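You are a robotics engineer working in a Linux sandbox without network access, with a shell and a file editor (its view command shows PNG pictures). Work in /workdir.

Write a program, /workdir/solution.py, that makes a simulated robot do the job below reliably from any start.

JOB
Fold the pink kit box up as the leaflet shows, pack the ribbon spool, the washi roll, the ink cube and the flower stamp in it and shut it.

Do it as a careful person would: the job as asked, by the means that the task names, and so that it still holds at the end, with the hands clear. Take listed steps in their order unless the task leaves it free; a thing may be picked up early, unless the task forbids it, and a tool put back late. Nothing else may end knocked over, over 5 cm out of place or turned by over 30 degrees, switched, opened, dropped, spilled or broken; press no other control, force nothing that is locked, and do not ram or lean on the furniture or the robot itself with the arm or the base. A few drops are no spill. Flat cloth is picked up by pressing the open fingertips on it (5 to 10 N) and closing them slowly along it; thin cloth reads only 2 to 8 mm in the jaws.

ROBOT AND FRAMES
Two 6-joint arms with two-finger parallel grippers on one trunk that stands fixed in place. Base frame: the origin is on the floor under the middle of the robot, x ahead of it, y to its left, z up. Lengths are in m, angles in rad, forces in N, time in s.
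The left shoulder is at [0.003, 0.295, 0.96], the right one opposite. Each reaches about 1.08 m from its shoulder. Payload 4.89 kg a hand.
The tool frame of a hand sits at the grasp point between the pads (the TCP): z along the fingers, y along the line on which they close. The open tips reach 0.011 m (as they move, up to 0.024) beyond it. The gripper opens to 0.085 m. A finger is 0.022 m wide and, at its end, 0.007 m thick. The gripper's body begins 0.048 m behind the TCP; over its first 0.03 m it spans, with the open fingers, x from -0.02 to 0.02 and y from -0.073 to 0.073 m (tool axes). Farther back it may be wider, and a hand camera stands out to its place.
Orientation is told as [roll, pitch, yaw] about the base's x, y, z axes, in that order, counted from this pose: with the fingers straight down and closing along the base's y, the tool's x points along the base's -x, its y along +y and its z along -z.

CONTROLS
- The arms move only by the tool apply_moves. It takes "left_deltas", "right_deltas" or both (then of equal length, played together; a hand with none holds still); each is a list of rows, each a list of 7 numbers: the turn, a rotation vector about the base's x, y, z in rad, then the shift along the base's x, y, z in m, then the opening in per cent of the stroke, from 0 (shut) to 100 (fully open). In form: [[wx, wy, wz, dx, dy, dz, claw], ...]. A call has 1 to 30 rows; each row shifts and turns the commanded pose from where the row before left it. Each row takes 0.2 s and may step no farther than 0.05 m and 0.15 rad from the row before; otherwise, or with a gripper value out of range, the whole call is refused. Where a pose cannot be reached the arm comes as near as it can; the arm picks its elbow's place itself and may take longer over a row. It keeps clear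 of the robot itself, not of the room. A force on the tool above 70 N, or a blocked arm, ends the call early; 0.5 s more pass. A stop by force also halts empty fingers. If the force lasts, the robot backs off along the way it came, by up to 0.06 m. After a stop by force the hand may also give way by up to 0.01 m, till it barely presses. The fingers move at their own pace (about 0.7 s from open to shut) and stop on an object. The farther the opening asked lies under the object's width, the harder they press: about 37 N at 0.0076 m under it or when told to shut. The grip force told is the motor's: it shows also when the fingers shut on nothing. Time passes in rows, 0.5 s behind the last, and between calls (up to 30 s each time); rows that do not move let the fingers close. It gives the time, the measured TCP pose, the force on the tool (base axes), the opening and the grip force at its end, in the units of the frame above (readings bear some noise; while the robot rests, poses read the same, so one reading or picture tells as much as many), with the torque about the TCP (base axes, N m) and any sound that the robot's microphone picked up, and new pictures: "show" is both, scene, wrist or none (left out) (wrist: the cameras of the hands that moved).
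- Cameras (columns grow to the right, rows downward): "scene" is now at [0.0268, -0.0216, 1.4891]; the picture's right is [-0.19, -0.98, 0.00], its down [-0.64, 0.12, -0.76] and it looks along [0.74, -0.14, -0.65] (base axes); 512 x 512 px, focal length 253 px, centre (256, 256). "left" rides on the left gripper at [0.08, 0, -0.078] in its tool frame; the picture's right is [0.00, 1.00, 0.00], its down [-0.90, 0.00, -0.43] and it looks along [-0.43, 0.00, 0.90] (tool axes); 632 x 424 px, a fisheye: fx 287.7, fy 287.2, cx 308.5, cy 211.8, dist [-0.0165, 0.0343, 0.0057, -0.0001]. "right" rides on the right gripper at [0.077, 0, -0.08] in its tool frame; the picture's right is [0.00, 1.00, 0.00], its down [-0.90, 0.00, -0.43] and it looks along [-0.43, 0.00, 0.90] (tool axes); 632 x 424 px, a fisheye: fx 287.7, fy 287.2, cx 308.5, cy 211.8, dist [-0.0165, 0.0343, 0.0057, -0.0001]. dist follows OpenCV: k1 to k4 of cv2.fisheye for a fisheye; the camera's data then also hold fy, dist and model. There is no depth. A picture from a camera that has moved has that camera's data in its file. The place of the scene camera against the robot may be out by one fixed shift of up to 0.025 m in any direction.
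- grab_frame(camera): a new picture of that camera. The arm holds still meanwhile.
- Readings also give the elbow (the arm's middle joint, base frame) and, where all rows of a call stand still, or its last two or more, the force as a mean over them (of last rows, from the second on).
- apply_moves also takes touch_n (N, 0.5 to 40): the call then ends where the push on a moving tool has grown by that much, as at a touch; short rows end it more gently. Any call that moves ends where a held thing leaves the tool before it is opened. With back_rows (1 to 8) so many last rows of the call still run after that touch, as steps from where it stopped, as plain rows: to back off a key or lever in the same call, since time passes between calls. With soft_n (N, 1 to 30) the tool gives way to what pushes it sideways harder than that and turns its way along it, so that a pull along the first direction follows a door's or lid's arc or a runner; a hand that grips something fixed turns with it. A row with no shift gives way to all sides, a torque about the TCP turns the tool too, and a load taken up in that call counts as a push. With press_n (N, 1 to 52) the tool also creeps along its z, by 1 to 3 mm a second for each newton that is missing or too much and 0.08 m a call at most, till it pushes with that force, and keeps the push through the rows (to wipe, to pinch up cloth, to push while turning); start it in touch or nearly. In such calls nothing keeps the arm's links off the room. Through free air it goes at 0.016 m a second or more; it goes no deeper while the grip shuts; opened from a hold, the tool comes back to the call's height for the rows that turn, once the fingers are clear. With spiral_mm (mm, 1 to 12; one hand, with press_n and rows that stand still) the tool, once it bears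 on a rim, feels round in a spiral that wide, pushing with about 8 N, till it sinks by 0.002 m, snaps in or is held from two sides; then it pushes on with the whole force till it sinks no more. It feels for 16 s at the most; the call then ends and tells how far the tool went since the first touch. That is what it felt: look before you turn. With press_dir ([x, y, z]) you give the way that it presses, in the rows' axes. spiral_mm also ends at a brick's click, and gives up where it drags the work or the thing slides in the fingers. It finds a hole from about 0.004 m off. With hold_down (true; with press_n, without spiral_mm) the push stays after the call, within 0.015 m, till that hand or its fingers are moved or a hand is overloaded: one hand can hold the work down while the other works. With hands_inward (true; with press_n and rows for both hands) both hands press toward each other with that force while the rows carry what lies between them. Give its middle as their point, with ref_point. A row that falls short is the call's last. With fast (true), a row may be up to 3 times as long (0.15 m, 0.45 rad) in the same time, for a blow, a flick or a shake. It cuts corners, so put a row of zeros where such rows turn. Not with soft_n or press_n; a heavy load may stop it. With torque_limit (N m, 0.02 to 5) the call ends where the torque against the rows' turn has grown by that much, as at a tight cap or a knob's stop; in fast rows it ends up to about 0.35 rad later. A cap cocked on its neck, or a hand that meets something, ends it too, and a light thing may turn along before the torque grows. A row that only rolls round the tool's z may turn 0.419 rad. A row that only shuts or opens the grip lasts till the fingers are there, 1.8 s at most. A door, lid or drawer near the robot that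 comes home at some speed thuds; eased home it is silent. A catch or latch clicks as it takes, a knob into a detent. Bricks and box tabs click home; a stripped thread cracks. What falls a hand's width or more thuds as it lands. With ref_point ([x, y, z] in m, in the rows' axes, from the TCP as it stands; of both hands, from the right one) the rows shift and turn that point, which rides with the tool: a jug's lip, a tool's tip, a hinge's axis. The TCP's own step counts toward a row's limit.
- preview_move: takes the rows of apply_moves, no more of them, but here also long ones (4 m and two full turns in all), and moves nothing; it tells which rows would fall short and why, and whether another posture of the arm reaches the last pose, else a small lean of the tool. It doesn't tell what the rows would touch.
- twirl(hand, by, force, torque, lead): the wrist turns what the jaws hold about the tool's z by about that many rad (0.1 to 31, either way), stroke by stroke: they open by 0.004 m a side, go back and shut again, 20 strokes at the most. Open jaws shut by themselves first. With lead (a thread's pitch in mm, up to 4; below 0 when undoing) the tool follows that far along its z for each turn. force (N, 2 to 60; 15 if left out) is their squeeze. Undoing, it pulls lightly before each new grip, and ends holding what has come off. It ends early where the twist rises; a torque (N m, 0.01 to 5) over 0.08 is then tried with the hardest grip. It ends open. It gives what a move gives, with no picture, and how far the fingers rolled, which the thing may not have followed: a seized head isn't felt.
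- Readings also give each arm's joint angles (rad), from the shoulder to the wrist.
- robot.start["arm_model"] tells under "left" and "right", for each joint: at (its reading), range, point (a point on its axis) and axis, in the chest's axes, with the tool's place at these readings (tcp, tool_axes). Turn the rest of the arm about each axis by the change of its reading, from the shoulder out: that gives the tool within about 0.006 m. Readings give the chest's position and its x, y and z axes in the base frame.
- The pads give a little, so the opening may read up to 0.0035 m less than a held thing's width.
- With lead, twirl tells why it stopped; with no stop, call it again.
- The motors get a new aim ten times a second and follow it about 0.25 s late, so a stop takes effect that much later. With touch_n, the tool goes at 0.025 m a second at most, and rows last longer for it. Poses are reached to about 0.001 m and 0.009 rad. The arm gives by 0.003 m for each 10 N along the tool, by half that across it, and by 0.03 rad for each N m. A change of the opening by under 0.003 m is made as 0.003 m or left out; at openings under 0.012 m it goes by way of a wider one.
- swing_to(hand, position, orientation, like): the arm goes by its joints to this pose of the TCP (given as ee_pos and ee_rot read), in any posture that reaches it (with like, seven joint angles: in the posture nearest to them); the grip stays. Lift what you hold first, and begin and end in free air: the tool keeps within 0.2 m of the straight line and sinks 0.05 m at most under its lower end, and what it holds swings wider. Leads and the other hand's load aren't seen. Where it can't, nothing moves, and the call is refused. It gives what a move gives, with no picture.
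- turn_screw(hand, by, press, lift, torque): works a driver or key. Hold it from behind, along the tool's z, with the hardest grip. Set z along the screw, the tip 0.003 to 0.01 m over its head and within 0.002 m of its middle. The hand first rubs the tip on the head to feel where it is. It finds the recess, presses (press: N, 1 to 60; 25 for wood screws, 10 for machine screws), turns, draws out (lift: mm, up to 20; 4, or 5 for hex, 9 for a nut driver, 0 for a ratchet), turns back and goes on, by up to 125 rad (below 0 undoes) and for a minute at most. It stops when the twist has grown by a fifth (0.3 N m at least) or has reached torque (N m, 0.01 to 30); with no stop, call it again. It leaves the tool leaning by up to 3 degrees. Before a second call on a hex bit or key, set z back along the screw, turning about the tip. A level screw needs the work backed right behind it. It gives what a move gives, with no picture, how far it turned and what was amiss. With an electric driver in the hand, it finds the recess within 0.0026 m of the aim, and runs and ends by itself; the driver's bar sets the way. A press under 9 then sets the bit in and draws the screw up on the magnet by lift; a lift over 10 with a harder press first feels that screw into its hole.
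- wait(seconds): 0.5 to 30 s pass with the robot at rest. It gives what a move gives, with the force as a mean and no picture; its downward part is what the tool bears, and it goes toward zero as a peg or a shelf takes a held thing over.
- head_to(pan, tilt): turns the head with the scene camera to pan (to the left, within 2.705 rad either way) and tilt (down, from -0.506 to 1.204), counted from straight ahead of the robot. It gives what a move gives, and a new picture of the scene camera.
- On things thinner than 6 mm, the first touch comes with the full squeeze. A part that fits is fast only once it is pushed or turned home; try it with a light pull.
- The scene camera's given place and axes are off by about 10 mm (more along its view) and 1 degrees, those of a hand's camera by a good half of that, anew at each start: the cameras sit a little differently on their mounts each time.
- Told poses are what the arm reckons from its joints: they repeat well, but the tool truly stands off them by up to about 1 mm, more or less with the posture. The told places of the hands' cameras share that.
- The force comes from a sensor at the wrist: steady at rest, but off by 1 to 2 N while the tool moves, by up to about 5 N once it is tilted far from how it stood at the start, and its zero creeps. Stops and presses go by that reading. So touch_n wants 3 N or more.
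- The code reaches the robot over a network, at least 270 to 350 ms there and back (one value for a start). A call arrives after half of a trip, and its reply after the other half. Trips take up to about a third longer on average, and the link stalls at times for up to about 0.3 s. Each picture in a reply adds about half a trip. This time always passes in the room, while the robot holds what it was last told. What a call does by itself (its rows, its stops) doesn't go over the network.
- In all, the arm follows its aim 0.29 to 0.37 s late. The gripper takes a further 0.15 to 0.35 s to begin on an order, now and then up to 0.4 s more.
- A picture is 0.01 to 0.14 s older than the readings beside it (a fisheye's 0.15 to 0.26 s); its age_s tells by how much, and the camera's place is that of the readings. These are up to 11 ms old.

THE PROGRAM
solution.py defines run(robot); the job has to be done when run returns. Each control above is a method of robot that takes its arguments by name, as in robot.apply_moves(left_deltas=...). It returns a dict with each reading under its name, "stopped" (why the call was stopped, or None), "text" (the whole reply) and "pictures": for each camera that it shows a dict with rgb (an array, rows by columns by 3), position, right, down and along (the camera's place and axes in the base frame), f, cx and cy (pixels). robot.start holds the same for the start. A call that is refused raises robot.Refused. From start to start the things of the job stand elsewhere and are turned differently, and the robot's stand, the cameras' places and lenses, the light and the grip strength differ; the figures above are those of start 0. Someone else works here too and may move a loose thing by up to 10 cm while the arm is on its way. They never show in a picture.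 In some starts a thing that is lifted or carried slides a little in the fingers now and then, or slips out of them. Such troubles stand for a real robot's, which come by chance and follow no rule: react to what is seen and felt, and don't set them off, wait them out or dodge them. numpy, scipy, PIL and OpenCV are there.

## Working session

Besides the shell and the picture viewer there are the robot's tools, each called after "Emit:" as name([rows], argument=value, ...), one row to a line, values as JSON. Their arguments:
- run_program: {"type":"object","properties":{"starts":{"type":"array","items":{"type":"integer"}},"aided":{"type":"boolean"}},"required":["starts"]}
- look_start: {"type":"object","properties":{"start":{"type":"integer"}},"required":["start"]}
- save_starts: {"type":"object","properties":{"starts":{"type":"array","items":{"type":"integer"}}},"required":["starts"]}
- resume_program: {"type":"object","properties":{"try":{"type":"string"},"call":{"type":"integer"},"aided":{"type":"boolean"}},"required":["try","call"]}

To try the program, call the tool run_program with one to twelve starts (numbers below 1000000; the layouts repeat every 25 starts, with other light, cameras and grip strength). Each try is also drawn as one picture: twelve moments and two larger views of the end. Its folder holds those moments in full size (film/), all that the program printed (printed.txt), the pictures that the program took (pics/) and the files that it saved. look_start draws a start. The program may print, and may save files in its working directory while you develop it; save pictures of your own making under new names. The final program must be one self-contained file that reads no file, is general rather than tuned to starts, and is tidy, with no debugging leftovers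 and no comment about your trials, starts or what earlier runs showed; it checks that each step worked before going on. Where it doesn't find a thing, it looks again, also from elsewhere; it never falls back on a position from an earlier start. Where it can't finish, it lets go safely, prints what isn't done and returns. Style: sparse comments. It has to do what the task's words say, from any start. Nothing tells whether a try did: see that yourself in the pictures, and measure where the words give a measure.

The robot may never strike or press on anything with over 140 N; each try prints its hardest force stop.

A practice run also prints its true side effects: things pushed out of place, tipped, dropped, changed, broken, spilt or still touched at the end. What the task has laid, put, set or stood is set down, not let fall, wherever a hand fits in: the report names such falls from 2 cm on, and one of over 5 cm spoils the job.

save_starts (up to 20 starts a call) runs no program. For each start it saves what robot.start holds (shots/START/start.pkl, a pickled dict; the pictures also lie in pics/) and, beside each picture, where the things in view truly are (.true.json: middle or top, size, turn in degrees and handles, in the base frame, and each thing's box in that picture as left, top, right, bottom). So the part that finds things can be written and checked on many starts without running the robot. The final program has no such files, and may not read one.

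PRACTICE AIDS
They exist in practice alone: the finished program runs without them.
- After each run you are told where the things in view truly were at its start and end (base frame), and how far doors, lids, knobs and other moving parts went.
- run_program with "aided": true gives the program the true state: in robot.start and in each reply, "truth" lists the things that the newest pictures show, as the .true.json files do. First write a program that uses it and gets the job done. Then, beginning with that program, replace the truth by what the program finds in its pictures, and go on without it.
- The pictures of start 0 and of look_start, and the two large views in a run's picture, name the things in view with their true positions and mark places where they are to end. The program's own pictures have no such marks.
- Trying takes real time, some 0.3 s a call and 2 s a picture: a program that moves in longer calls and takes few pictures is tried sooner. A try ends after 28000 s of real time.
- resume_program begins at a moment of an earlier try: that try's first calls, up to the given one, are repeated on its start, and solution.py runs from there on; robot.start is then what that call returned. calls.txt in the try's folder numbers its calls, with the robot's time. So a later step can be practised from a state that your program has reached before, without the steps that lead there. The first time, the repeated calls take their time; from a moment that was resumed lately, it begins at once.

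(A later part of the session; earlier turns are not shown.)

```bash
cd /workdir && cat src/35_steps.py src/37_pack.py
```

```text
# ---------------------------------------------------------------- the folds (poses in the box's frame)

# `path` samples the working hand's way; `footing` has to lie on the table.
Work = collections.namedtuple("Work", "cost path footing data")
Hold = collections.namedtuple("Hold", "room key path footing")
MIDDLE = (0, 0, 0)
WALL_TOP = (0, -63.3, 51)
FENCE = "fence"


def ring(degrees):
    return np.cos(rad(degrees)), np.sin(rad(degrees))


def finger_yaw(direction, finger):
    """The tool yaw that puts this finger (-1, 1) on the side of the given direction."""
    return np.arctan2(-finger * direction[0], finger * direction[1])


def tip_pose(point, yaw, lean=(0, 0), width=0.0, finger=0):
    """Tool pose with the tip of one finger (-1, 1), or the middle between both, at a point (mm)."""
    axes = attitude(yaw, lean)
    return (np.asarray(point, float) - axes @ [0, finger * width / 2, tip_depth(width)]) * MM, axes, width


def hinged(pose, name, folds):
    """The pose as it is carried along with a panel when the creases are folded."""
    rotation, shift = panel_frames(folds)[name]
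    return rotation @ pose[0] + shift * MM, rotation @ pose[1], pose[2]


def on_panel(name, folds, point):
    rotation, shift = panel_frames(folds)[name]
    return rotation @ point + shift


def edge_pose(crease, out, finger, reach, height):
    """One finger outside a panel, the tip of its pad `reach` out from the crease and `height` up."""
    return tip_pose(crease + out * reach + Z * height, finger_yaw(out, finger), 0.09 * out[:2], 60.0, finger)


def lift_edge(job, hand, at, length, force, angle, curl=0.0):
    """Presses a pad against the edge of a flat panel and takes the panel up by friction."""
    arms, start = job.arms, at(length + 6, 0)
    job.travel(hand, job.box.put(at(length + 6, 5)))
    touched = job.go(hand, [at(length + 6, -4)], pace=0.7, touch_n=3)
    level = (arms.measured(hand)[0] - job.box.put(start)[0])[2] / MM - 0.6
    REP(job, hand, 'touch %.1f' % level)
    if not touched:
        raise Setback("the finger did not find the table")
    out = unit(job.box.way(at(1, 0)[0] - at(0, 0)[0]))
    free, reach, push = arms.force(hand) @ out, length, 0.0
    for _ in range(5):
        reach -= min(5.0, (force - push) / 2.2)
        job.go(hand, [at(reach, level)], pace=3)
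        push = arms.force(hand) @ out - free
        REP(job, hand, 'in')
        if push > force - 1.5:
            break
    radius, arc = length - force / 2.2, []
    for a in np.degrees(np.r_[np.arange(1.7, 30, 1.7), np.arange(32, rad(angle) * radius, 3.5)] / radius):
        (c, s), chord = ring(a), radius - curl * a / angle
        arc.append(at(reach - radius + chord * c, level + (chord + 1) * s))
    job.go(hand, arc, pace=9)
    REP(job, hand, 'arc')


class Step:
    """A piece of the job: ways to work it, spots to hold the card at meanwhile, and the folds that it leaves.

    `sweeps` are folds passed on the way; `mishaps` are those in which a failed attempt may end.
    """
    spots, sweeps, mishaps, result, scenery = [], [], [], {}, []
    focus, attempts = MIDDLE, 5

    def card(self):
        return np.unique(np.vstack([Box(MIDDLE, 0, folds).balls() for folds in self.scenery]).round(4), axis=0)

    def holds(self):
        """Ways to stand the shut fingers on the spots, the roomiest first."""
        card, holds = self.card(), []
        for spot in [(*spot, CARD)[:3] for spot in self.spots]:
            near = card[np.linalg.norm(card[:, :3] / MM - spot, axis=1) > 25]
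            twists = (0, 180) if spot == WALL_TOP else (0, 180, 40, -40, 140, -140)
            for key in itertools.product(rad(range(0, 360, 30)), (0.3, 0.55, 0.8), rad(twists)):
                bearing, size, twist = key
                lean = heading(bearing)
                middle = spot + 11 * abs(np.cos(twist)) * (Z * np.sin(size) - lean * np.cos(size))
                pose = tip_pose(middle + 2 * Z, bearing + twist, size * lean[:2])
                balls = tool_balls(*pose)
                far = balls[np.linalg.norm(balls[:, :3] - pose[0], axis=1) > 0.06]
                room = min((far[:, 2] - far[:, 3]).min() - 0.015, gap(balls, near) - 0.002)
                if room > 0:
                    holds.append(Hold(room, (spot, key), [pose, shifted(pose, 0.05 * Z)], spot))
        return sorted(holds, key=lambda hold: -hold.room)

    def is_done(self, job, view, folds):
        return all(job.box.folds.get(name) == angle for name, angle in self.result.items())


class Crease(Step):
    """Folds a flat panel right over, so that it springs back to `rest`."""

    def __init__(self, label, name, length, stations, spots, peak, rest):
        self.label, self.name, self.length, self.spots, self.peak = label, name, length, spots, peak
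        self.result, self.mishaps = {name: rest}, [{name: a} for a in (0, 25, 50)]
        self.sweeps = [{name: a} for a in (130, 170)]
        _, (x, y), out, _ = PANELS[name]
        self.works, self.focus = [], (0, np.mean(spots, axis=0)[1], 0)
        for finger, (rank, station) in itertools.product((-1, 1), enumerate(stations)):
            point = np.array([x, y, 0.0]) + np.abs(np.cross(out, Z)) * station
            at = functools.partial(edge_pose, point, out, finger)
            path = [at(length + 6, 0), at(length + 6, 70), at(0, 45), at(-0.6 * length, 4), at(-0.6 * length, 70)]
            self.works.append(Work(0.001 * rank, path, point + out * (length + 10), at))

    def perform(self, job, hand, at):
        radius = 0.6 * self.length
        lift_edge(job, hand, at, self.length, 12, 65)
        job.go(hand, [at(radius * c + HALF * s, HALF + radius * s - HALF * c)
                      for c, s in map(ring, np.linspace(90, self.peak, 5))], pace=8)
        REP(job, hand, 'over')
        job.arms.call("wait", seconds=6.5)
        back = [at((radius + 3) * c + 4 * s, 4 + (radius + 3) * s) for c, s in map(ring, np.linspace(self.peak - 10, 80, 4))]
        job.go(hand, back + [at(22, 36), at(22, 62)], pace=15)


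class Ear(Step):
    """Takes an ear between the jaws as in a fork and turns it round its crease."""
    spots, peak = [(0, 100), (0, 150), (0, 200), (0, -100), (0, -140)], 152

    def __init__(self, kind, side):
        self.label, self.side, self.end = f"turn a {kind} in", side, -1 if kind == "front ear" else 1
        self.result, self.mishaps = {(kind, side): 86}, [{(kind, side): a} for a in (0, 45)]
        self.sweeps = [{(kind, side): a} for a in (45, 135)]
        self.works = [Work(0.0, [self.ready(yaw, 24), self.ready(yaw, 65)]
                           + [self.fork(yaw, a) for a in np.linspace(0, self.peak, 8)], MIDDLE, yaw) for yaw in rad([90, 270])]

    def fork(self, yaw, angle, width=6.0, height=24.0, outward=0.0):
        c, s = ring(angle)
        point = (self.side * (81.6 + outward - 38 * s), self.end * (63.4 + 38 * c), height)
        return tip_pose(point, yaw + self.side * self.end * rad(angle), width=width)

    def ready(self, yaw, height):
        return self.fork(yaw, 0, 44.0, height, 6.0)

    def perform(self, job, hand, yaw):
        at = functools.partial(self.fork, yaw)
        job.travel(hand, job.box.put(self.ready(yaw, 65)))
        job.go(hand, [self.ready(yaw, 24)] + [at(0)] * 5, pace=25)
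        job.go(hand, [at(a) for a in np.linspace(7, self.peak, 23)])
        REP(job, hand, 'peak')
        job.arms.call("wait", seconds=5)
        job.go(hand, [at(a) for a in np.linspace(self.peak, 90, 10)] + [at(88, 22.0)] * 3 + [at(88, 22.0, 75)], pace=25)


class LiftFront(Step):
    """Takes the front wall off the table by its edge, so that a finger fits behind it."""
    label, spots, length = "lift the front wall", [(0, 45), (0, 25), (0, 10), (0, 0)], 102.4
    result, mishaps = {"front": 30, "top": 23, "inner": 1}, [{"front": 0, "top": 0, "inner": 0}]
    sweeps = [{"front": 60, "top": 45}]

    def __init__(self):
        self.works = []
        for finger in (-1, 1):
            at = functools.partial(edge_pose, -66.6 * Y, -Y, finger)
            self.works.append(Work(0.0, [at(self.length + 6, 0), at(50, 80), at(-8, 84), at(95, 95)], (0, -179, 0), at))

    def perform(self, job, hand, at):
        lift_edge(job, hand, at, self.length, 9.5, 60, curl=9)
        job.go(hand, [at(25, 86), at(-8, 84)], pace=10)
        job.go(hand, [at(40, 80), at(95, 62), at(95, 95)], pace=20)


class RollFront(Step):
    """Sweeps the front wall up, rolls its upper half over the ears and presses the tabs home."""
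    label, spots = "roll the front wall over and lock its tabs", LiftFront.spots
    result = {"front": 90, "top": 90, "inner": 90, ("side", -1): 89, ("side", 1): 89, ("front ear", -1): 90, ("front ear", 1): 90}
    mishaps = [dict(zip(("front", "top", "inner"), folds)) for folds in ((30, 23, 1), (52, 30, 3), (52, 56, 7), (52, 56, 50), (32, 56, 40))]
    sweeps = [{"top": a, "inner": a} for a in (20, 45, 65)]

    def __init__(self):
        self.clicks = 0
        self.works = [Work(0.0, [self.astride(finger, *a) for a in ((-180, 15, 0), (-150, 50, 0), (-78, 78, 0), (-41, 58, 46.0), (-41, 14))], MIDDLE, finger)
                      for finger in (-1, 1)]

    @staticmethod
    def astride(finger, y, z, width=32.0):
        """The inner finger's pad at y and z."""
        return tip_pose((0, y, z), finger_yaw(Y, finger), width=width, finger=finger)

    def perform(self, job, hand, finger):
        at = functools.partial(self.astride, finger)

        def middle(z, width=0.0):
            return at(WALL_TOP[1] + width / 2, z, width)

        job.travel(hand, job.box.put(at(-180, 15, 0)))
        # A single fingertip curls when its back is pushed, so the jaws stay shut till the panel lies level.
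        job.go(hand, [at(y, z, 0) for y, z in ((-150, 50), (-125, 68), (-100, 76), (-78, 78))], pace=10)
        job.go(hand, [at(y, z, 0) for y, z in ((-62, 75), (-50, 68), (-41, 58))], pace=5)
        for width in (10.0, 20.0, 32.0, 46.0):
            job.go(hand, [at(-41, 58, width)] * 3)
        REP(job, hand, 'open', True)
        jammed = job.go(hand, [at(-41, 36, 46.0)], pace=5, touch_n=15)
        REP(job, hand, 'astride', True)
        if not jammed:
            job.go(hand, [at(-41, 36, 39.0)] * 3 + [at(-41, 36)] * 3)
        if jammed or job.go(hand, [at(y, z) for y, z in ((-41, 25), (-38, 10), (-38, 4.5))], pace=5, touch_n=15):
            REP(job, hand, 'jam', True)
            raise Setback("the inner wall does not go down")
        REP(job, hand, 'down')
        job.arms.clicks = 0
        for width in (26.0, 20.0, 15.0):
            job.go(hand, [at(-68.5 + width, 4.5, width)] * 3)
        job.go(hand, [middle(4.5)] * 3)
        REP(job, hand, 'pinch', True)
        job.go(hand, [middle(6, 24.0)] * 4 + [middle(60, 24.0)] + [middle(60)] * 4 + [middle(53)], pace=15)
        job.go(hand, [middle(35)], pace=3)
        REP(job, hand, 'pressed')
        job.go(hand, [middle(75)], pace=10)
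        self.clicks = job.arms.clicks

    def is_done(self, job, view, folds):
        return self.clicks > 0 and super().is_done(job, view, folds)


FLOOR_SPOTS = [(x, y) for x in (-45, 0, 45) for y in (-20, -8, 10)]


class LiftLid(Step):
    """Lifts lid and back wall off the table by a wing, so that a finger fits under them."""
    label, spots, focus = "lift the lid off the table", FLOOR_SPOTS, (0, 100, 0)
    result, mishaps, sweeps = {"back": 24}, [{"back": 0}], [{"back": 55}]

    def __init__(self):
        self.works = [Work(0.0, [self.pinch(grip, 0, 40, 50)] + [self.pinch(grip, a, 40) for a in (0, 30, 55)]
                           + [self.pinch(grip, 30, 40, 50)], MIDDLE, grip)
                      for grip in itertools.product((-1, 1), rad([90, 270]), rad([30, 45]))]

    @staticmethod
    def pinch(grip, angle, width=0.0, away=0.0):
        side, yaw, slant = grip
        pose = backed(tip_pose((77 * side, 176, 18), yaw, (0, slant), width), away * MM)
        return hinged(pose, "lid", {"back": angle, "lid": angle / 9})

    def perform(self, job, hand, grip):
        at = functools.partial(self.pinch, grip)
        job.travel(hand, job.box.put(at(0, 40, 50)))
        job.go(hand, [at(0, 40)] + [at(0)] * 5, pace=20)
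        job.go(hand, [at(a) for a in range(5, 56, 5)])
        job.arms.call("wait", seconds=4)
        job.go(hand, [at(a) for a in np.linspace(50, 30, 4)] + [at(30, 40)] * 3 + [at(30, 40, 50)])


class BackWall(Step):
    """Sweeps the back wall upright from behind the lid."""
    label, spots, focus = "raise the back wall", FLOOR_SPOTS + [WALL_TOP], (0, 50, 0)
    result, mishaps = {"back": 49, "lid": 12}, [{"back": 24, "lid": 0}]
    sweeps = [{"back": 90, "lid": a} for a in (0, 15, 30)]
    angles = ((14, 0), (26, 0), (38, 0), (50, 1), (62, 3), (74, 6), (84, 12), (89, 20), (90, 30))

    def __init__(self):
        self.works = []
        for yaw, slant in itertools.product(rad([90, 270]), (0.5, 0.7)):
            way = [self.behind(yaw, slant, {"back": back, "lid": lid}) for back, lid in self.angles]
            way.insert(0, shifted(way[0], 0.02 * Y))
            self.works.append(Work(0.0, way, MIDDLE, way))

    @staticmethod
    def behind(yaw, slant, folds):
        """The shut fingers behind the lid's far edge, or on its outside once it leans forward."""
        _, along, face = panel_frames(folds)["lid"][0].T
        shaft, front = Y * np.sin(slant) + Z * np.cos(slant), Z * np.sin(slant) - Y * np.cos(slant)
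        corner = on_panel("lid", folds, [0, 237.6, 0]) - 16 * (shaft if face @ shaft > 0 else along)
        return tip_pose(corner - 11 * front, yaw, (0, slant))

    def perform(self, job, hand, way):
        job.travel(hand, job.box.put(way[0]))
        job.go(hand, way[1:], pace=12)
        REP(job, hand, 'swept', True)
        job.arms.call("wait", seconds=7)
        job.go(hand, way[-2:3:-1], pace=15)


class Shut(Step):
    """Sweeps the lid over from behind, tucks the flap in with the other hand and presses the lid home."""
    label = "tuck the flap in and shut the lid"
    result = {"back": 88, "lid": 92, "flap": 88, ("back ear", -1): 90, ("back ear", 1): 90}
    mishaps = ([{"back": 51, "lid": a, "flap": 74} for a in (13, 28, 42, 55)]
               + [{"back": 86, "lid": a, "flap": 85} for a in (70, 80)])
    sweeps = [{"back": 89, "lid": a} for a in (0, 30, 50)]
    sweep = ((48, 5, 108), (58, 12, 108), (68, 18, 104), (78, 24, 98), (85, 30, 92), (89, 38, 82), (89, 47, 73), (90, 55), (90, 62))
    fence_corner = np.array([0, -68.5, 38])

    def __init__(self):
        self.works = [Work(0.0, [self.astride(finger, *a) for a in self.sweep + ((90, 90),)], MIDDLE, finger) for finger in (-1, 1)]

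    def holds(self):
        """Ways to stand the open fingers against the outside of the front wall."""
        front = Y * np.cos(0.6) + Z * np.sin(0.6)
        poses = [tip_pose(self.fence_corner - 11 * front, yaw, (0, -0.6), 85.0) for yaw in rad([90, 270])]
        return [Hold(0.02, (FENCE, i), [pose, backed(pose, 0.03), self.tuck(pose, 62, 60)], MIDDLE) for i, pose in enumerate(poses)]

    def tuck(self, fence, lid, flap, down=26.0):
        corner = on_panel("flap", {"back": 89.5, "lid": lid, "flap": flap}, [0, 237.6 + down, 0])
        return shifted(fence, (corner - self.fence_corner) * MM)

    @staticmethod
    def astride(finger, back, lid, reach=None):
        """One open finger on the lid; without `reach` the other one stands against the back wall."""
        c, s = ring(back + lid - 90)
        slant = min(rad(180 - back - lid) + np.arcsin((16.6 * s - 1.9 * c + HALF) / 85), rad(46))
        if reach is None:
            return tip_pose((0, 68.5, 33), finger_yaw(-Y, finger), (0, slant), 85.0, -finger)
        thickness = max(0.0, 7 * np.cos(slant + rad(back + lid - 90)))
        point = on_panel("lid", {"back": back, "lid": lid}, [0, 114.7 + reach, -thickness])
        return tip_pose(point, finger_yaw(-Y, finger), (0, slant), 85.0, finger)

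    def perform(self, job, hand, finger):
        arms, other, fence = job.arms, job.holder, job.hold.path[0]
        at, tuck = functools.partial(self.astride, finger), functools.partial(self.tuck, fence)
        way = [at(*a) for a in self.sweep]
        job.travel(hand, job.box.put(shifted(way[0], 0.02 * Y)))
        job.go(hand, way, pace=10)
        REP(job, hand, 'swept', True)
        free = arms.force(hand)

        def check():
            REP(job, hand, 'shutting')
            if np.linalg.norm(arms.force(hand) - free) > 10:
                job.release()
                job.go(hand, way[:2:-1], pace=12)
                raise Setback("the lid met the rim of the box")

        job.go(other, [shifted(fence, (8 * Z - 32 * Y) * MM), shifted(tuck(62, 63), -0.016 * Y)], pace=12)
        job.go(other, [tuck(62, a) for a in np.linspace(63, 104, 5)], pace=6)
        REP(job, other, 'tucked', True)
        for lid, flap, down in ((66, 104, 26), (70, 103, 23), (75, 101, 14)):
            arms.move_both({hand: job.box.put(at(90, lid)), other: job.box.put(tuck(lid, flap, down))})
            check()
        job.go(hand, [at(90, 77.5)])
        check()
        job.release()
        job.go(hand, [at(90, 84)], pace=3)
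        check()
        job.go(hand, [at(90, 90), at(90, 94)], pace=3)
        REP(job, hand, 'shut', True)
        arms.call("wait", seconds=5)
        job.go(hand, [shifted(at(90, 90), (z * Z + 4 * Y) * MM) for z in (8, 25, 60)], pace=10)


# ---------------------------------------------------------------- packing

class Item:
    """One of the goods: where the middle of its top was last seen, and the way its length lies."""

    def __init__(self, good, top, yaw=0.0):
        self.good, self.top, self.yaw, self.seen = good, np.array(top), yaw, False

    def packed(self, box):
        return self.seen and np.all(abs(box.local(self.top)[:2]) < [47, 32])

    def balls(self):
        good = self.good
        steps = np.array(list(itertools.product((-1.0, 0.0, 1.0), repeat=2)))
        if good.round:
            steps /= np.maximum(np.linalg.norm(steps, axis=1, keepdims=True), 1)
        centres = np.c_[steps * [good.length / 2 - 8, good.width / 2 - 8], np.full(9, -8.0)]
        return np.c_[Box(self.top, self.yaw).world(centres), np.full(9, 8 * MM)]

    def grip(self, spin, lean, play=0.0):
        """The jaws round it, turned by `spin` from its length and leant about their own line."""
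        good = self.good
        width = good.length if abs(math.sin(spin)) > 0.5 else good.width
        axes, middle = attitude(self.yaw + spin, lean * heading(self.yaw + spin)[:2]), good.height / 2 + 1
        beyond = (middle - 3 - 11 * abs(math.sin(lean))) / math.cos(lean)
        return self.top + (Z * (middle - good.height) + axes[:, 2] * (beyond - tip_depth(width))) * MM, axes, width + play


class Pack(Step):
    """Each attempt takes the next of the goods to its place in the box, or else to a spot nearer to it."""
    label, attempts = "pack the goods", 14
    leans = (0.0, -0.2, 0.2, -0.4, 0.4, -0.55, 0.55, -0.7, 0.7)

    def __init__(self):
        self.works = [Work(0.0, [tip_pose((*good.slot, z), yaw, width=46.0) for good in GOODS for z in (6, 90)], MIDDLE, None)
                      for yaw in rad([90, 270])]

    def transfers(self, job, item, goals):
        """Ways to take the item to one of the goals, as (score, hand, spin, lean, goal)."""
        others = np.vstack([other.balls() for other in job.items if other is not item] + [job.box.balls()])

        def room(hand, pose):
            least = path_ease(hand, [pose, shifted(pose, 0.07 * Z)], 0.003)
            if least < 0:
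                return least
            balls = body_balls(hand, *pose)
            return min(least, job.table.room_to_walls(balls), 3 * (gap(balls, others) + 0.002))

        for hand, lean, spin in itertools.product(HANDS, self.leans, rad(range(0, 360, 30 if item.good.round else 90))):
            least = room(hand, item.grip(spin, lean, 14))
            if least > 0:
                for cost, goal in goals(spin):
                    both = min(least, room(hand, goal.grip(spin, lean, 6)))
                    if both > 0:
                        swing = angle_between(item.grip(spin, lean), goal.grip(spin, lean))
                        yield min(both, 0.012) - 0.02 * abs(lean) - 0.001 * swing - cost, hand, spin, lean, goal

    def plan(self, job, item):
        good, box = item.good, job.box

        def slots(spin):
            top = box.world([*good.slot, CARD + good.height])
            return [(0.0, Item(good, top, box.yaw + side * np.pi / 2 - spin)) for side in (-1, 1)]

        def stopovers(spin):
            return [(0.05 * np.linalg.norm(spot - box.place), Item(good, spot + good.height * MM * Z, yaw - spin))
                    for spot in spots for yaw in rad(range(0, 360, 45))]

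        best = max(self.transfers(job, item, slots), key=lambda way: way[0], default=None)
        if best is None:
            spots = job.bare_spots()[:4]
            best = max(self.transfers(job, item, stopovers), key=lambda way: way[0], default=None)
        if best is None:
            raise Setback(f"no hand can take the {good.name}")
        return best[1:]

    def perform(self, job, *_):
        item = next((item for item in job.items if not item.packed(job.box)), job.items[0])
        job.find(item)
        if item.packed(job.box):
            return
        hand, spin, lean, goal = self.plan(job, item)
        LOG('pack', item.good.name, hand, round(spin, 2), lean, job.box.local(goal.top).round())
        self.pick_up(job, hand, item, spin, lean)
        self.set_down(job, hand, goal.grip(spin, lean), goal)
        item.top, item.yaw = goal.top, goal.yaw

    @staticmethod
    def pick_up(job, hand, item, spin, lean):
        arms, name = job.arms, item.good.name
        job.travel(hand, shifted(item.grip(spin, lean, 14), 0.07 * Z))
        top, yaw = item.top, item.yaw
        if not job.sight(job.picture(hand), item, 0.03) or np.linalg.norm(item.top - top) > 0.008:
            raise Setback(f"the {name} has been moved")
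        item.yaw = yaw + np.clip(wrap(4 * (item.yaw - yaw)) / 4, -0.2, 0.2)
        item.seen = False
        arms.move(hand, [shifted(item.grip(spin, lean, 14), 0.025 * Z)])
        arms.move(hand, [item.grip(spin, lean, 14)], pace=5, touch_n=5)
        point, axes, _ = arms.aim[hand]
        high = (point - item.grip(spin, lean)[0])[2]
        REP(job, hand, 'at %s %.1f' % (name, high / MM))
        if high > 0.009:
            raise Setback(f"a finger came down on the {name}")
        pose = point + (0.002 if high > 0.001 else 0.0) * Z, axes, item.grip(spin, lean, -5)[2]
        arms.move(hand, [pose] * 5)
        REP(job, hand, 'grip')
        arms.load[hand] = np.c_[(item.balls()[:, :3] - point) @ axes, item.balls()[:, 3]]
        if arms.move(hand, [shifted(pose, 0.035 * Z)], pace=12) or not arms.holds(hand):
            raise Setback(f"the {name} did not stay in the fingers")

    @staticmethod
    def set_down(job, hand, pose, goal):
        arms, width = job.arms, pose[2]
        pose = shifted(pose, 0.0, job.arms.aim[hand][2])
        job.travel(hand, shifted(pose, 0.07 * Z))
        for aside in (0, 6, 11):
            above = shifted(pose, job.box.way(aside * np.sign(goal.good.slot[1]) * Y))
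            if arms.move(hand, [shifted(above, 0.026 * Z)], pace=15) or not arms.holds(hand):
                raise Setback(f"the {goal.good.name} slipped on the way")
            arms.move(hand, [shifted(above, -0.008 * Z)], pace=3, touch_n=3)
            REP(job, hand, 'down %.1f' % ((arms.aim[hand][0] - pose[0])[2] / MM))
            if (arms.aim[hand][0] - pose[0])[2] < 0.013:
                break
        pose = shifted(arms.aim[hand], 0.0, width + 6)
        arms.load[hand] = NOTHING
        arms.move(hand, [pose] * 4 + [shifted(pose, 0.07 * Z)], pace=15)

    def is_done(self, job, view, folds):
        for item in job.items:
            if np.linalg.norm(item.top - job.box.place) < 0.12:
                job.sight(view, item, 0.04)
        return all(item.packed(job.box) for item in job.items)


def job_stages():
    """The steps in stages; within a stage their order is free."""
    base, lid = [(0, 50), (0, -50), (0, 0)], [(0, 125), (0, 160), (0, 225), (-30, 130), (30, 130)]
    stages = [
        [Crease("stand a side up", ("side", side), WALL, (0, -30, 30), base, 150, 82) for side in (-1, 1)],
        [Ear(kind, side) for kind in ("front ear", "back ear") for side in (-1, 1)],
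        [LiftFront()], [RollFront()],
        [Crease("fold a wing of the lid", ("wing", side), 40, (195,), lid, 160, 90) for side in (-1, 1)]
        + [Crease("fold the lid's flap", "flap", 39.4, (0, -40, 40), lid, 140, 74)],
        [LiftLid()], [BackWall()], [Pack()], [Shut()],
    ]
    after = {}
    for stage in stages:
        before = after
        after = dict(collections.ChainMap(*[step.result for step in stage], before))
        for step in stage:
            step.scenery = [before, after] + [{**after, **sweep} for sweep in step.sweeps]
    return stages
```

```bash
cd /workdir && cat src/40_job.py
```

```text
# ---------------------------------------------------------------- the job

LEVEL = 0.74  # first guess of the table's height
CAMERA, SIGHT = np.array([0.08, 0.0, -0.08]), unit([-0.2, 0.0, 0.98])
Plan = collections.namedtuple("Plan", "room hand work hold")


class Job:
    def __init__(self, robot):
        self.arms = Arms(robot)
        self.mounts = {name: np.zeros(6) for name in MOUNT_PLAY}
        self.tints = dict.fromkeys(MOUNT_PLAY, 1.0)
        self.stages = job_stages()
        self.box = self.table = self.holder = self.hold = None
        self.items, self.wary, self.outcomes = [], True, [{}]

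    # -- getting about

    def clearance(self):
        card = np.unique(np.vstack([self.box.folded(folds).balls() for folds in self.outcomes]).round(4), axis=0)

        def room(balls):
            if self.table is None:
                return gap(balls, card)
            return min(gap(balls, card), self.table.room(balls))

        return room

    def cross(self, hand, goal, margin):
        """Takes a hand through free air to the goal; tells whether there was a way."""
        way = self.arms.route(hand, goal, self.clearance(), self.box.place[2], margin)
        if way:
            stopped = self.arms.move(hand, way)
            self.arms.aim[hand] = self.arms.measured(hand)[:2] + (goal[2],)
            if stopped:
                raise Setback(stopped)
        return bool(way)

    def parking(self, hand):
        """A pose well to the side of the box."""
        for angle in rad(range(15, 50, 5)):
            way = turn(Z, angle * np.sign(shoulder(hand)[1])) @ -towards_arm(hand, self.box.place)
            point = (shoulder(hand) + 0.46 * way) * [1, 1, 0] + self.box.place * Z
            if np.linalg.norm(point - self.box.place) > 0.3:
                break
        _, axes, width = self.arms.aim[hand]
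        poses = [(point + 0.23 * Z, attitude(yaw_and_lean(axes)[0] + a), width) for a in (0, 0.6, -0.6)]
        return max(poses, key=lambda pose: min(ease(hand, pose), 0.02))

    def park(self, hand):
        goal = self.parking(hand)
        return np.linalg.norm(goal[0] - self.arms.aim[hand][0]) < 0.03 or self.cross(hand, goal, 0.0)

    def travel(self, hand, goal):
        """Like cross, but parks the hands that stand in the way."""
        if self.cross(hand, goal, 0.0 if self.holder else 0.025):
            return
        for idle in (OTHER[hand], hand, OTHER[hand]):
            if idle != self.holder and self.park(idle) and self.cross(hand, goal, 0.0):
                return
        raise Setback(f"no free way for the {hand} hand")

    def go(self, hand, poses, **options):
        """Runs a hand through poses of the box's frame; tells whether it ended at a touch."""
        stopped = self.arms.move(hand, [self.box.put(pose) for pose in poses], **options)
        if stopped and "touch_n" not in options:
            raise Setback(stopped)
        return bool(stopped)

    def back_off(self):
        """Sets down and lets go whatever the hands have, and draws them back from the table."""
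        arms = self.arms
        for hand in sorted(HANDS, key=lambda hand: hand == self.holder):
            if len(arms.load[hand]) and arms.holds(hand):
                arms.move(hand, [shifted(arms.aim[hand], (self.box.place - arms.aim[hand][0]) * Z)], pace=5, touch_n=3)
            arms.load[hand] = NOTHING
            pose = shifted(arms.aim[hand], 0.0, min(arms.aim[hand][2] + 12, 85.0))
            if hand == self.holder:
                self.release()
            elif self.box and pose[0][2] < self.box.place[2] + 0.13:
                exits = [backed(pose, 0.06), shifted(pose, 0.05 * Z), shifted(pose, 0.05 * Z + 0.02 * towards_arm(hand, pose[0]))]
                arms.move(hand, [pose] * 3 + [max(exits, key=lambda exit: min(ease(hand, exit), 0.0))], pace=15)

    # -- looking

    def picture(self, camera):
        return View(camera, self.arms.call("grab_frame", camera=camera)["pictures"][camera], self.mounts, self.tints[camera])

    def vantage(self, hand, target, distance, yaw=None, lean=0.0):
        """The cost and pose of a view of the target from above, as near to this yaw and lean as can be."""
        yaw = yaw_and_lean(self.arms.aim[hand][1])[0] if yaw is None else yaw
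        clearance, other = self.clearance(), OTHER[hand]
        other = self.arms.balls(other) if self.holder else body_balls(other, *self.parking(other))
        choices = itertools.product(rad(range(-180, 180, 20)), np.arange(0, 0.8, 0.15), (0.0, -0.8, 0.8))
        for cost, spin, size, aside in sorted((0.3 * abs(a) + abs(b - lean) + 0.2 * abs(c), a, b, c) for a, b, c in choices):
            axes = attitude(yaw + spin, size * (turn(Z, aside) @ towards_arm(hand, target))[:2])
            pose = target - axes @ (CAMERA + distance * SIGHT), axes, 0.0
            if ease(hand, pose) > 0.01:
                balls = body_balls(hand, *pose)
                if clearance(balls) > 0.015 and gap(balls, other) > 0.02:
                    return cost, pose
        return np.inf, None

    def look(self, target, hand=None, distance=0.28, yaw=None, lean=0.0):
        """A picture of the target from a free hand, the given one unless the other has a much better view."""
        views = [(*self.vantage(free, target, distance, yaw, lean), free) for free in HANDS if free != self.holder]
        cost, pose, hand = min(views, key=lambda view: view[0] - 0.7 * (view[2] == hand))
        if pose is None and self.holder:
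            self.release()
            return self.look(target, hand, distance, yaw, lean)
        if pose is None:
            raise Setback("no hand can bring its camera there")
        self.travel(hand, pose)
        return self.picture(hand)

    def find_blank(self):
        for pan in (None, 0.0, 0.6, -0.6):
            if pan is not None:
                for hand in HANDS:
                    self.park(hand)
                self.arms.call("head_to", pan=pan, tilt=0.75)
            view = self.picture("scene")
            ahead = 0.8 * unit(view.axes[:, 2] * [1, 1, 0]) + LEVEL * Z
            score, self.box = search_box(view, Box(ahead, 0), rad(range(0, 360, 6)), 0.55, 0.008)
            if score > 0.05:
                return
        raise Setback("the pink blank is not in sight")

    def feel_level(self, hand):
        spot = self.box.place + 0.05 * towards_arm(hand, self.box.place)
        pose = tip_pose(spot / MM + CARD * Z, yaw_and_lean(self.arms.aim[hand][1])[0])
        self.travel(hand, shifted(pose, 0.02 * Z))
        self.arms.move(hand, [shifted(pose, 0.008 * Z)], pace=3, touch_n=3) or self.arms.move(
            hand, [shifted(pose, -0.015 * Z)], pace=0.8, touch_n=3)
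        self.box.place[2] += (self.arms.measured(hand)[0] - pose[0])[2]
        self.arms.move(hand, [shifted(pose, 0.05 * Z)])

    def survey(self):
        """Finds the blank, calibrates the cameras on it, maps the table and finds the goods."""
        self.find_blank()
        hands = sorted(HANDS, key=lambda hand: -np.linalg.norm(self.box.place - shoulder(hand)))
        middle, views = self.box.world(50 * Y), []
        aside = 0.11 * np.cross(Z, unit(middle * [1, 1, 0]))
        for hand in hands:
            self.park(OTHER[hand])
            ahead = -towards_arm(hand, middle)
            for spin, step, lean in ((-90, 1, 0.0), (0, -1, 0.45), (90, -1, 0.0), (170, 1, 0.3)):
                _, pose = self.vantage(hand, middle + step * aside, 0.32, math.atan2(ahead[1], ahead[0]) + rad(spin), lean)
                if pose:
                    self.travel(hand, pose)
                    views.append(self.picture(hand))
        if {view.name for view in views} != set(HANDS):
            raise Failed("the blank lies out of reach")
        _, box = search_box(views[0], self.box, self.box.yaw + rad(np.arange(-9, 10, 1.5)), 0.06, 0.004)
        self.box, _ = fit_box(views, box, (14, 8, 4), level=0.02, calibrate=True)
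        SEEN(self, 'survey0', self.box, [round(discord(view, self.box), 2) for view in views])
        if max(discord(view, self.box) for view in views) > 0.25:
            raise Setback("the pictures of the blank do not agree")
        self.feel_level(hands[1])
        self.park(hands[1])
        views.append(self.picture("scene"))
        for name in self.tints:
            self.tints[name] *= np.median([card_tint(view, self.box) for view in views if view.name == name])
        views = [View(view.name, view.picture, self.mounts, self.tints[view.name]) for view in views]
        self.box, _ = fit_box(views, self.box, (8, 4, 3), calibrate=True)
        self.table = Table(views, self.box)
        SEEN(self, 'survey', self.box, round(self.table.front, 3), round(self.table.back, 3), round(self.table.end, 3), np.round(list(self.tints.values()), 2))
        self.items = []
        for good in GOODS:
            near = self.box.place + (TRAY_FLOOR + good.height * MM) * Z
            sightings = [spot_good(view, good, near, 0.6, self.table.spans) for view in views]
            self.items.append(Item(good, max(sightings, key=lambda sighting: sighting[0])[1]))

    def locate(self, view):
        """Takes the box's place, and the likeliest outcome of the last step, from a picture; gives the measured folds."""
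        box, choices = self.box, self.outcomes
        for search in (False, True):
            if search:
                yaws = self.box.yaw + rad(range(-60, 61, 3))
                box = max((search_box(view, self.box.folded(choice), yaws, 0.15) for choice in choices), key=lambda found: found[0])[1]
            for _ in range(2):
                believed = self.box.folded(likeliest_folds(view, self.box.moved(box.place, box.yaw), choices))
                box, doubt = fit_box([view], believed.moved(box.place, box.yaw))
            SEEN(self, 'locate %s' % view.name, box, 'doubt %.1f discord %.2f' % (doubt, discord(view, box)), FIT['faults'])
            if doubt < 2.2 and discord(view, box) < 0.15:
                self.box, self.outcomes = believed.moved(box.place, box.yaw), [{}]
                return box.folds

    def inspect(self, focus, hand=None):
        """Looks at the box, from elsewhere again if need be; gives the picture and the measured folds."""
        for distance, yaw in ((0.28, None), (0.33, self.box.yaw), (0.33, self.box.yaw + np.pi / 2), (0.4, None)):
            view = self.look(self.box.world(focus), hand, distance, yaw)
            folds = self.locate(view)
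            if folds is not None:
                return view, folds
            self.release()
            self.park(OTHER[view.name])
            hand = None
        raise Failed("the box cannot be made out in the pictures")

    def confirm(self, hand, play=4.0):
        """Makes sure by a picture from close by that the box has stayed where it was."""
        if self.wary:
            view = self.picture(hand)
            box, doubt = fit_box([view], self.box, shift=0.005)
            SEEN(self, 'confirm %s' % hand, box, 'doubt %.1f apart %.1f discord %.2f' % (doubt, box.apart(self.box), discord(view, box)))
            if box.apart(self.box) > play + doubt or discord(view, box) > 0.35:
                raise Setback("the box has been moved")

    def sight(self, view, item, span):
        """Updates the item's place from a picture, if it shows the item within `span` of it."""
        for _ in range(2):
            score, top = spot_good(view, item.good, item.top, span, self.table.spans)
            if score < item.good.least:
                LOG('   not seen', item.good.name, round(score, 2))
                return False
            inside = np.all(abs(self.box.local(top)[:2]) < [82, 67])
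            floor = CARD * MM if inside else TRAY_FLOOR * (self.table.distance(top[None])[0] < 0)
            item.top, span = np.r_[top[:2], self.box.place[2] + floor + item.good.height * MM], 0.02
        if not item.good.round:
            item.top, item.yaw = square_up(view, item.good, item.top)
        ITEM(self, item, score)
        item.seen = True
        return True

    def find(self, item):
        """Looks for an item where it was last seen, from two sides, then all along the table."""
        middle = self.box.place + (self.table.back / 2 - self.table.depth(self.box.place)) * self.table.inward
        places = [item.top] * 2 + [middle + self.table.along * step for step in (0, -0.2, -0.4, 0.2, 0.4)]
        for place, lean in zip(places, itertools.cycle((0.0, 0.45))):
            item.top = np.r_[place[:2], item.top[2]]
            if self.table.spans(item.top[None])[0]:
                view = self.look(item.top, distance=0.26, lean=lean)
                if self.sight(view, item, 0.25):
                    if np.linalg.norm((item.top - place)[:2]) > 0.06:
                        view = self.look(item.top, view.name, 0.26)
                    for other in self.items:
                        if np.linalg.norm(other.top - item.top) < 0.15:
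                            self.sight(view, other, 0.06)
                    return
        raise Failed(f"the {item.good.name} is not to be found")

    def bare_spots(self):
        """Free spots of the table round the box, the nearest first."""
        spots = np.array([self.box.place + radius * heading(bearing)
                          for radius in (0.17, 0.21, 0.25, 0.3) for bearing in rad(range(0, 360, 20))])
        card = self.box.world(self.box.points() * [1, 1, 0])
        return spots[(self.table.distance(spots) > 0.05) & (self.table.depth(spots) > 0.06) & (cdist(spots, card).min(1) > 0.07)]

    # -- planning

    def ways(self, step, box, margin):
        """The step's works that a hand reaches with the box at this place."""
        for work, hand in itertools.product(step.works, HANDS):
            if self.table.depth(box.world(work.footing)) > 0.008 + margin:
                path = [box.put(pose) for pose in work.path]
                room = path_ease(hand, path, margin)
                if room > 0:
                    yield room, hand, work, path

    def choose(self, step, box, margin=0.003, quick=False):
        """The best pairing of a work with a hold for the other hand; any that will do if `quick`."""
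        @functools.cache
        def stand(hand, index):
            hold = step.holds[index]
            path = [box.put(pose) for pose in hold.path]
            room = path_ease(hand, path, margin) if self.table.depth(box.world(hold.footing)) > 0.015 + margin else -1.0
            balls = body_balls(hand, *path[0]) if room > 0 else None
            return min(room, hold.room, self.table.room(balls) - margin) if room > 0 else room, balls

        best = Plan(-1.0, None, None, None)
        ways = sorted(self.ways(step, box, margin), key=lambda way: way[2].cost - way[0])
        for room, hand, work, path in ways[:6] if quick else ways:
            swept = np.vstack([body_balls(hand, *pose) for pose in path])
            room = min(room, self.table.room(swept) - margin)
            if room > 0 and not step.holds:
                return Plan(room, hand, work, None)
            for index, hold in enumerate(step.holds if room > 0 else []):
                kept = self.holder == OTHER[hand] and hold.key == self.hold.key
                cost = work.cost + (0.0 if kept else 0.005)
                if min(room, hold.room) - cost > best.room:
                    own, balls = stand(OTHER[hand], index)
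                    if own > 0 and min(room, own) - cost > best.room:
                        least = min(room, own, gap(balls, swept) - 0.006)
                        if least > 0 and least - cost > best.room:
                            best = Plan(least - cost, hand, work, hold)
                            if quick:
                                return best
        return best if best.hand else None

    def foresee(self, possible):
        """How many of the coming steps pass the test, before a stage is held up."""
        count = 0
        for stage in self.stages:
            passed = sum(bool(possible(step)) for step in stage)
            count += passed
            if passed < len(stage):
                break
        return count

    def haul_grips(self):
        for side, yaw, slant in itertools.product((-1, 1), rad([90, 270]), (0.0, -0.3, 0.3, -0.55, 0.55)):
            fold = self.box.folds.get(("side", side), 0)
            if fold > 60:
                pose = tip_pose((81.6 * side, -20 * slant, 24), yaw, (0, slant))
                pose = hinged(pose, ("side", side), {("side", side): fold - 90 - 2 * (fold < 85)})
                if gap(tool_balls(*pose[:2], 26), self.box.folded({("side", side): 0}).moved(MIDDLE, 0).balls()) > 0.003:
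                    yield pose

    def way_out(self, footprint):
        """The places through which the box is first drawn straight away from whatever may lie on it."""
        def room(box):
            return self.table.distance(box.world(footprint)).min() if self.table.depth(box.place) > 0.05 else -1.0

        ways = [[self.box.moved(self.box.place + far * heading(bearing), self.box.yaw) for far in np.linspace(0, 0.045, 7)]
                for bearing in rad(range(0, 360, 10))]
        way = max(ways, key=lambda way: room(way[-1]))
        return way if room(self.box) < 0.015 and room(way[-1]) > 0.03 else [self.box]

    def haul_way(self, way_out, goal, grips, footprint):
        """A hand, its grip on a standing side and the places through which it can slide the box to the goal."""
        *before, start = way_out
        spin = wrap(goal.yaw - start.yaw)
        shares = np.linspace(0, 1, int(np.linalg.norm(goal.place - start.place) / 0.012 + abs(spin) / 0.06) + 8)
        need = min(0.025 if before else 0.012, self.table.distance(start.world(footprint)).min() - 0.003)
        for bow, sway, lead in itertools.product((0.0, 0.04, 0.08), (0.0, 0.06, -0.06), (0.0, 0.3, -0.3)):
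            places = []
            for share in shares:
                swell = np.sin(np.pi * share)
                place = start.place + (share + lead * swell) * (goal.place - start.place)
                places.append(Box(place + swell * (sway * self.table.along - bow * self.table.inward), start.yaw + (share - lead * swell) * spin))
            if all(self.table.depth(box.place) > 0.05 and self.table.distance(box.world(footprint)).min() >= need for box in places):
                places = before + places
                options = [(path_ease(hand, [box.put(grip) for box in places], 0.003) - 0.005 * np.linalg.norm(yaw_and_lean(grip[1])[1]), hand, grip)
                           for hand in HANDS for grip in grips]
                for room, hand, grip in sorted(options, key=lambda option: -option[0]):
                    if room > -0.5 and min(self.table.room(body_balls(hand, *box.put(grip))) for box in places) > 0.005:
                        return hand, grip, places

    def better_place(self):
        """The haul to a place where as many of the coming steps as possible can be done."""
        table, footprint, grips = self.table, self.box.points()[::2] * [1, 1, 0], list(self.haul_grips())
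        edge = self.box.place - table.depth(self.box.place) * table.inward
        square = math.atan2(table.inward[1], table.inward[0])
        goals, way_out = [], self.way_out(footprint)
        corner, away = footprint[table.distance(self.box.world(footprint)).argmin()], way_out[-1].place - self.box.place
        for depth, step, spin, half in itertools.product((0.095, 0.115, 0.135, 0.155, 0.18, 0.21), np.arange(-0.3, 0.31, 0.03),
                                                         rad([0, -12, 12, -25, 25, -40, 40]), (0, np.pi)):
            goal = self.box.moved(edge + depth * table.inward + step * table.along, square + spin + half)
            if goal.apart(self.box) > 10 and table.distance(goal.world(footprint)).min() > 0.015:
                hope = self.foresee(lambda step: next(self.ways(step, goal, 0.01), None))
                cost = max(np.linalg.norm(goal.place - shoulder(hand)) for hand in HANDS) + 0.1 * (abs(spin) + abs(step))
                cost += 0.04 * abs(wrap(goal.yaw - self.box.yaw)) - 5 * away @ unit(goal.world(corner) - self.box.world(corner))
                goals.append((hope, cost, goal))
        best, most, trials = None, 0, 0
        for hope, _, goal in sorted(goals, key=lambda entry: (-entry[0], entry[1])):
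            if hope <= most or trials > 80:
                break
            way = self.haul_way(way_out, goal, grips, footprint)
            trials += bool(way)
            count = way and self.foresee(lambda step: self.choose(step, goal, 0.008, quick=True))
            if way and count > most:
                best, most = way, count
        LOG('haul', len(way_out), round(table.distance(self.box.world(footprint)).min(), 3), round(table.distance(way_out[-1].world(footprint)).min(), 3), len(goals), 'goals', trials, 'trials', most, 'of', sum(map(len, self.stages)), best and (best[0], best[2][-1].place.round(3), round(np.degrees(wrap(best[2][-1].yaw))), round(np.degrees(best[2][-1].yaw - self.box.yaw))))
        return best

    # -- working

    def reposition(self):
        """Slides the box by a standing side to where the hands can get at it."""
        self.release()
        way = self.better_place()
        if way is None:
            raise Failed("the hands cannot get at the box")
        hand, grip, places = way
        self.park(OTHER[hand])
        self.travel(hand, self.box.put(backed(grip, 0.05, 26.0)))
        self.confirm(hand, 7.0)
        self.go(hand, [shifted(grip, 0.0, 26.0)] + [grip] * 6, pace=20)
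        REP(self, hand, 'pinched', True)
        self.arms.move(hand, [box.put(shifted(grip, 0.003 * Z)) for box in places] + [places[-1].put(grip)], pace=15, carrying=True)
        REP(self, hand, 'hauled', True)
        pose = shifted(self.arms.aim[hand], 0.0, 26.0)
        reached = min(places, key=lambda box: np.linalg.norm(box.put(grip)[0] - pose[0]) + 0.1 * angle_between(box.put(grip), pose))
        self.box = self.box.moved(reached.place, reached.yaw)
        self.arms.move(hand, [pose] * 4 + [backed(pose, 0.055)], pace=20)
        self.inspect(40 * Y, hand)

    def press_way(self, hand):
        """Down and a little towards the arm, whose give would otherwise drive the tips outward."""
        return unit(-Z - 0.2 * -towards_arm(hand, self.arms.aim[hand][0]))

    def take_hold(self, hand, hold):
        if self.holder == hand and hold.key == self.hold.key:
            return
        self.release()
        pose, hover = hold.path[:2]
        self.travel(hand, self.box.put(hover))
        self.confirm(hand)
        if hold.key[0] == FENCE:
            self.go(hand, [pose], pace=10)
        else:
            self.go(hand, [shifted(pose, 0.004 * Z)], pace=25)
            self.arms.move(hand, [self.arms.aim[hand]] * 8, press_n=28, hold_down=True, press_dir=self.press_way(hand).tolist())
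        self.holder, self.hold = hand, hold
        REP(self, hand, 'hold')
        if hold.key[0] != FENCE and self.arms.force(hand)[2] < 15:
            raise Setback("the card is not held down")
        self.confirm(hand)

    def release(self):
        hand, self.holder = self.holder, None
        if hand and self.hold.key[0] == FENCE:
            self.arms.move(hand, [backed(self.arms.aim[hand], 0.04)], pace=10)
        elif hand:
            self.arms.move(hand, [shifted(self.arms.aim[hand], -0.028 * self.press_way(hand))], pace=14)
            self.arms.aim[hand] = self.arms.measured(hand)[:2] + (0.0,)

    def attempt(self, step, plan):
        """Works one step and looks at what came of it."""
        LOG('== t%.0f' % self.arms.state['time'], step.label, plan.hand, round(plan.room, 4), plan.hold and (plan.hold.key[0], np.round(plan.hold.key[1], 2)))
        before, begun = self.box, False
        try:
            if plan.hold:
                self.take_hold(OTHER[plan.hand], plan.hold)
            else:
                self.release()
            begun = True
            step.perform(self, plan.hand, plan.work.data)
        except Setback as reason:
            LOG('SETBACK', reason)
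            self.back_off()
        self.outcomes = [step.result] + step.mishaps if begun else [{}]
        view, folds = self.inspect(step.focus, plan.hand)
        self.wary = begun or self.box.apart(before) > 2.5
        return begun and step.is_done(self, view, folds)

    def work(self):
        tries = collections.Counter()
        while self.stages:
            CHECKPOINT(self)
            plans = ((step, self.choose(step, self.box)) for step in self.stages[0])
            step, plan = next((pair for pair in plans if pair[1]), (None, None))
            tries[step] += 1
            if tries[step] > (step.attempts if step else 8):
                raise Failed("it went wrong time and again")
            try:
                if step is None:
                    self.reposition()
                elif self.attempt(step, plan):
                    self.stages[0].remove(step)
                    self.stages = [stage for stage in self.stages if stage]
            except Setback as reason:
                LOG('SETBACK outer', reason)
                self.back_off()
                self.wary = False
                self.inspect(40 * Y)


def run(robot):
    job = Job(robot)
    try:
        for remaining in (2, 1, 0):
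            try:
                job.survey()
                break
            except Setback as reason:
                LOG('SETBACK survey', reason)
                if not remaining:
                    raise
                job.back_off()
        job.work()
    except (Failed, Setback, robot.Refused) as reason:
        LOG(traceback.format_exc())
        print(f"Stopped: {reason}. Not done: " + "; ".join(step.label for stage in job.stages for step in stage) + ".")
    with contextlib.suppress(Setback, robot.Refused):
        job.back_off()
        for hand in HANDS:
            job.park(hand)
    END(job)
```

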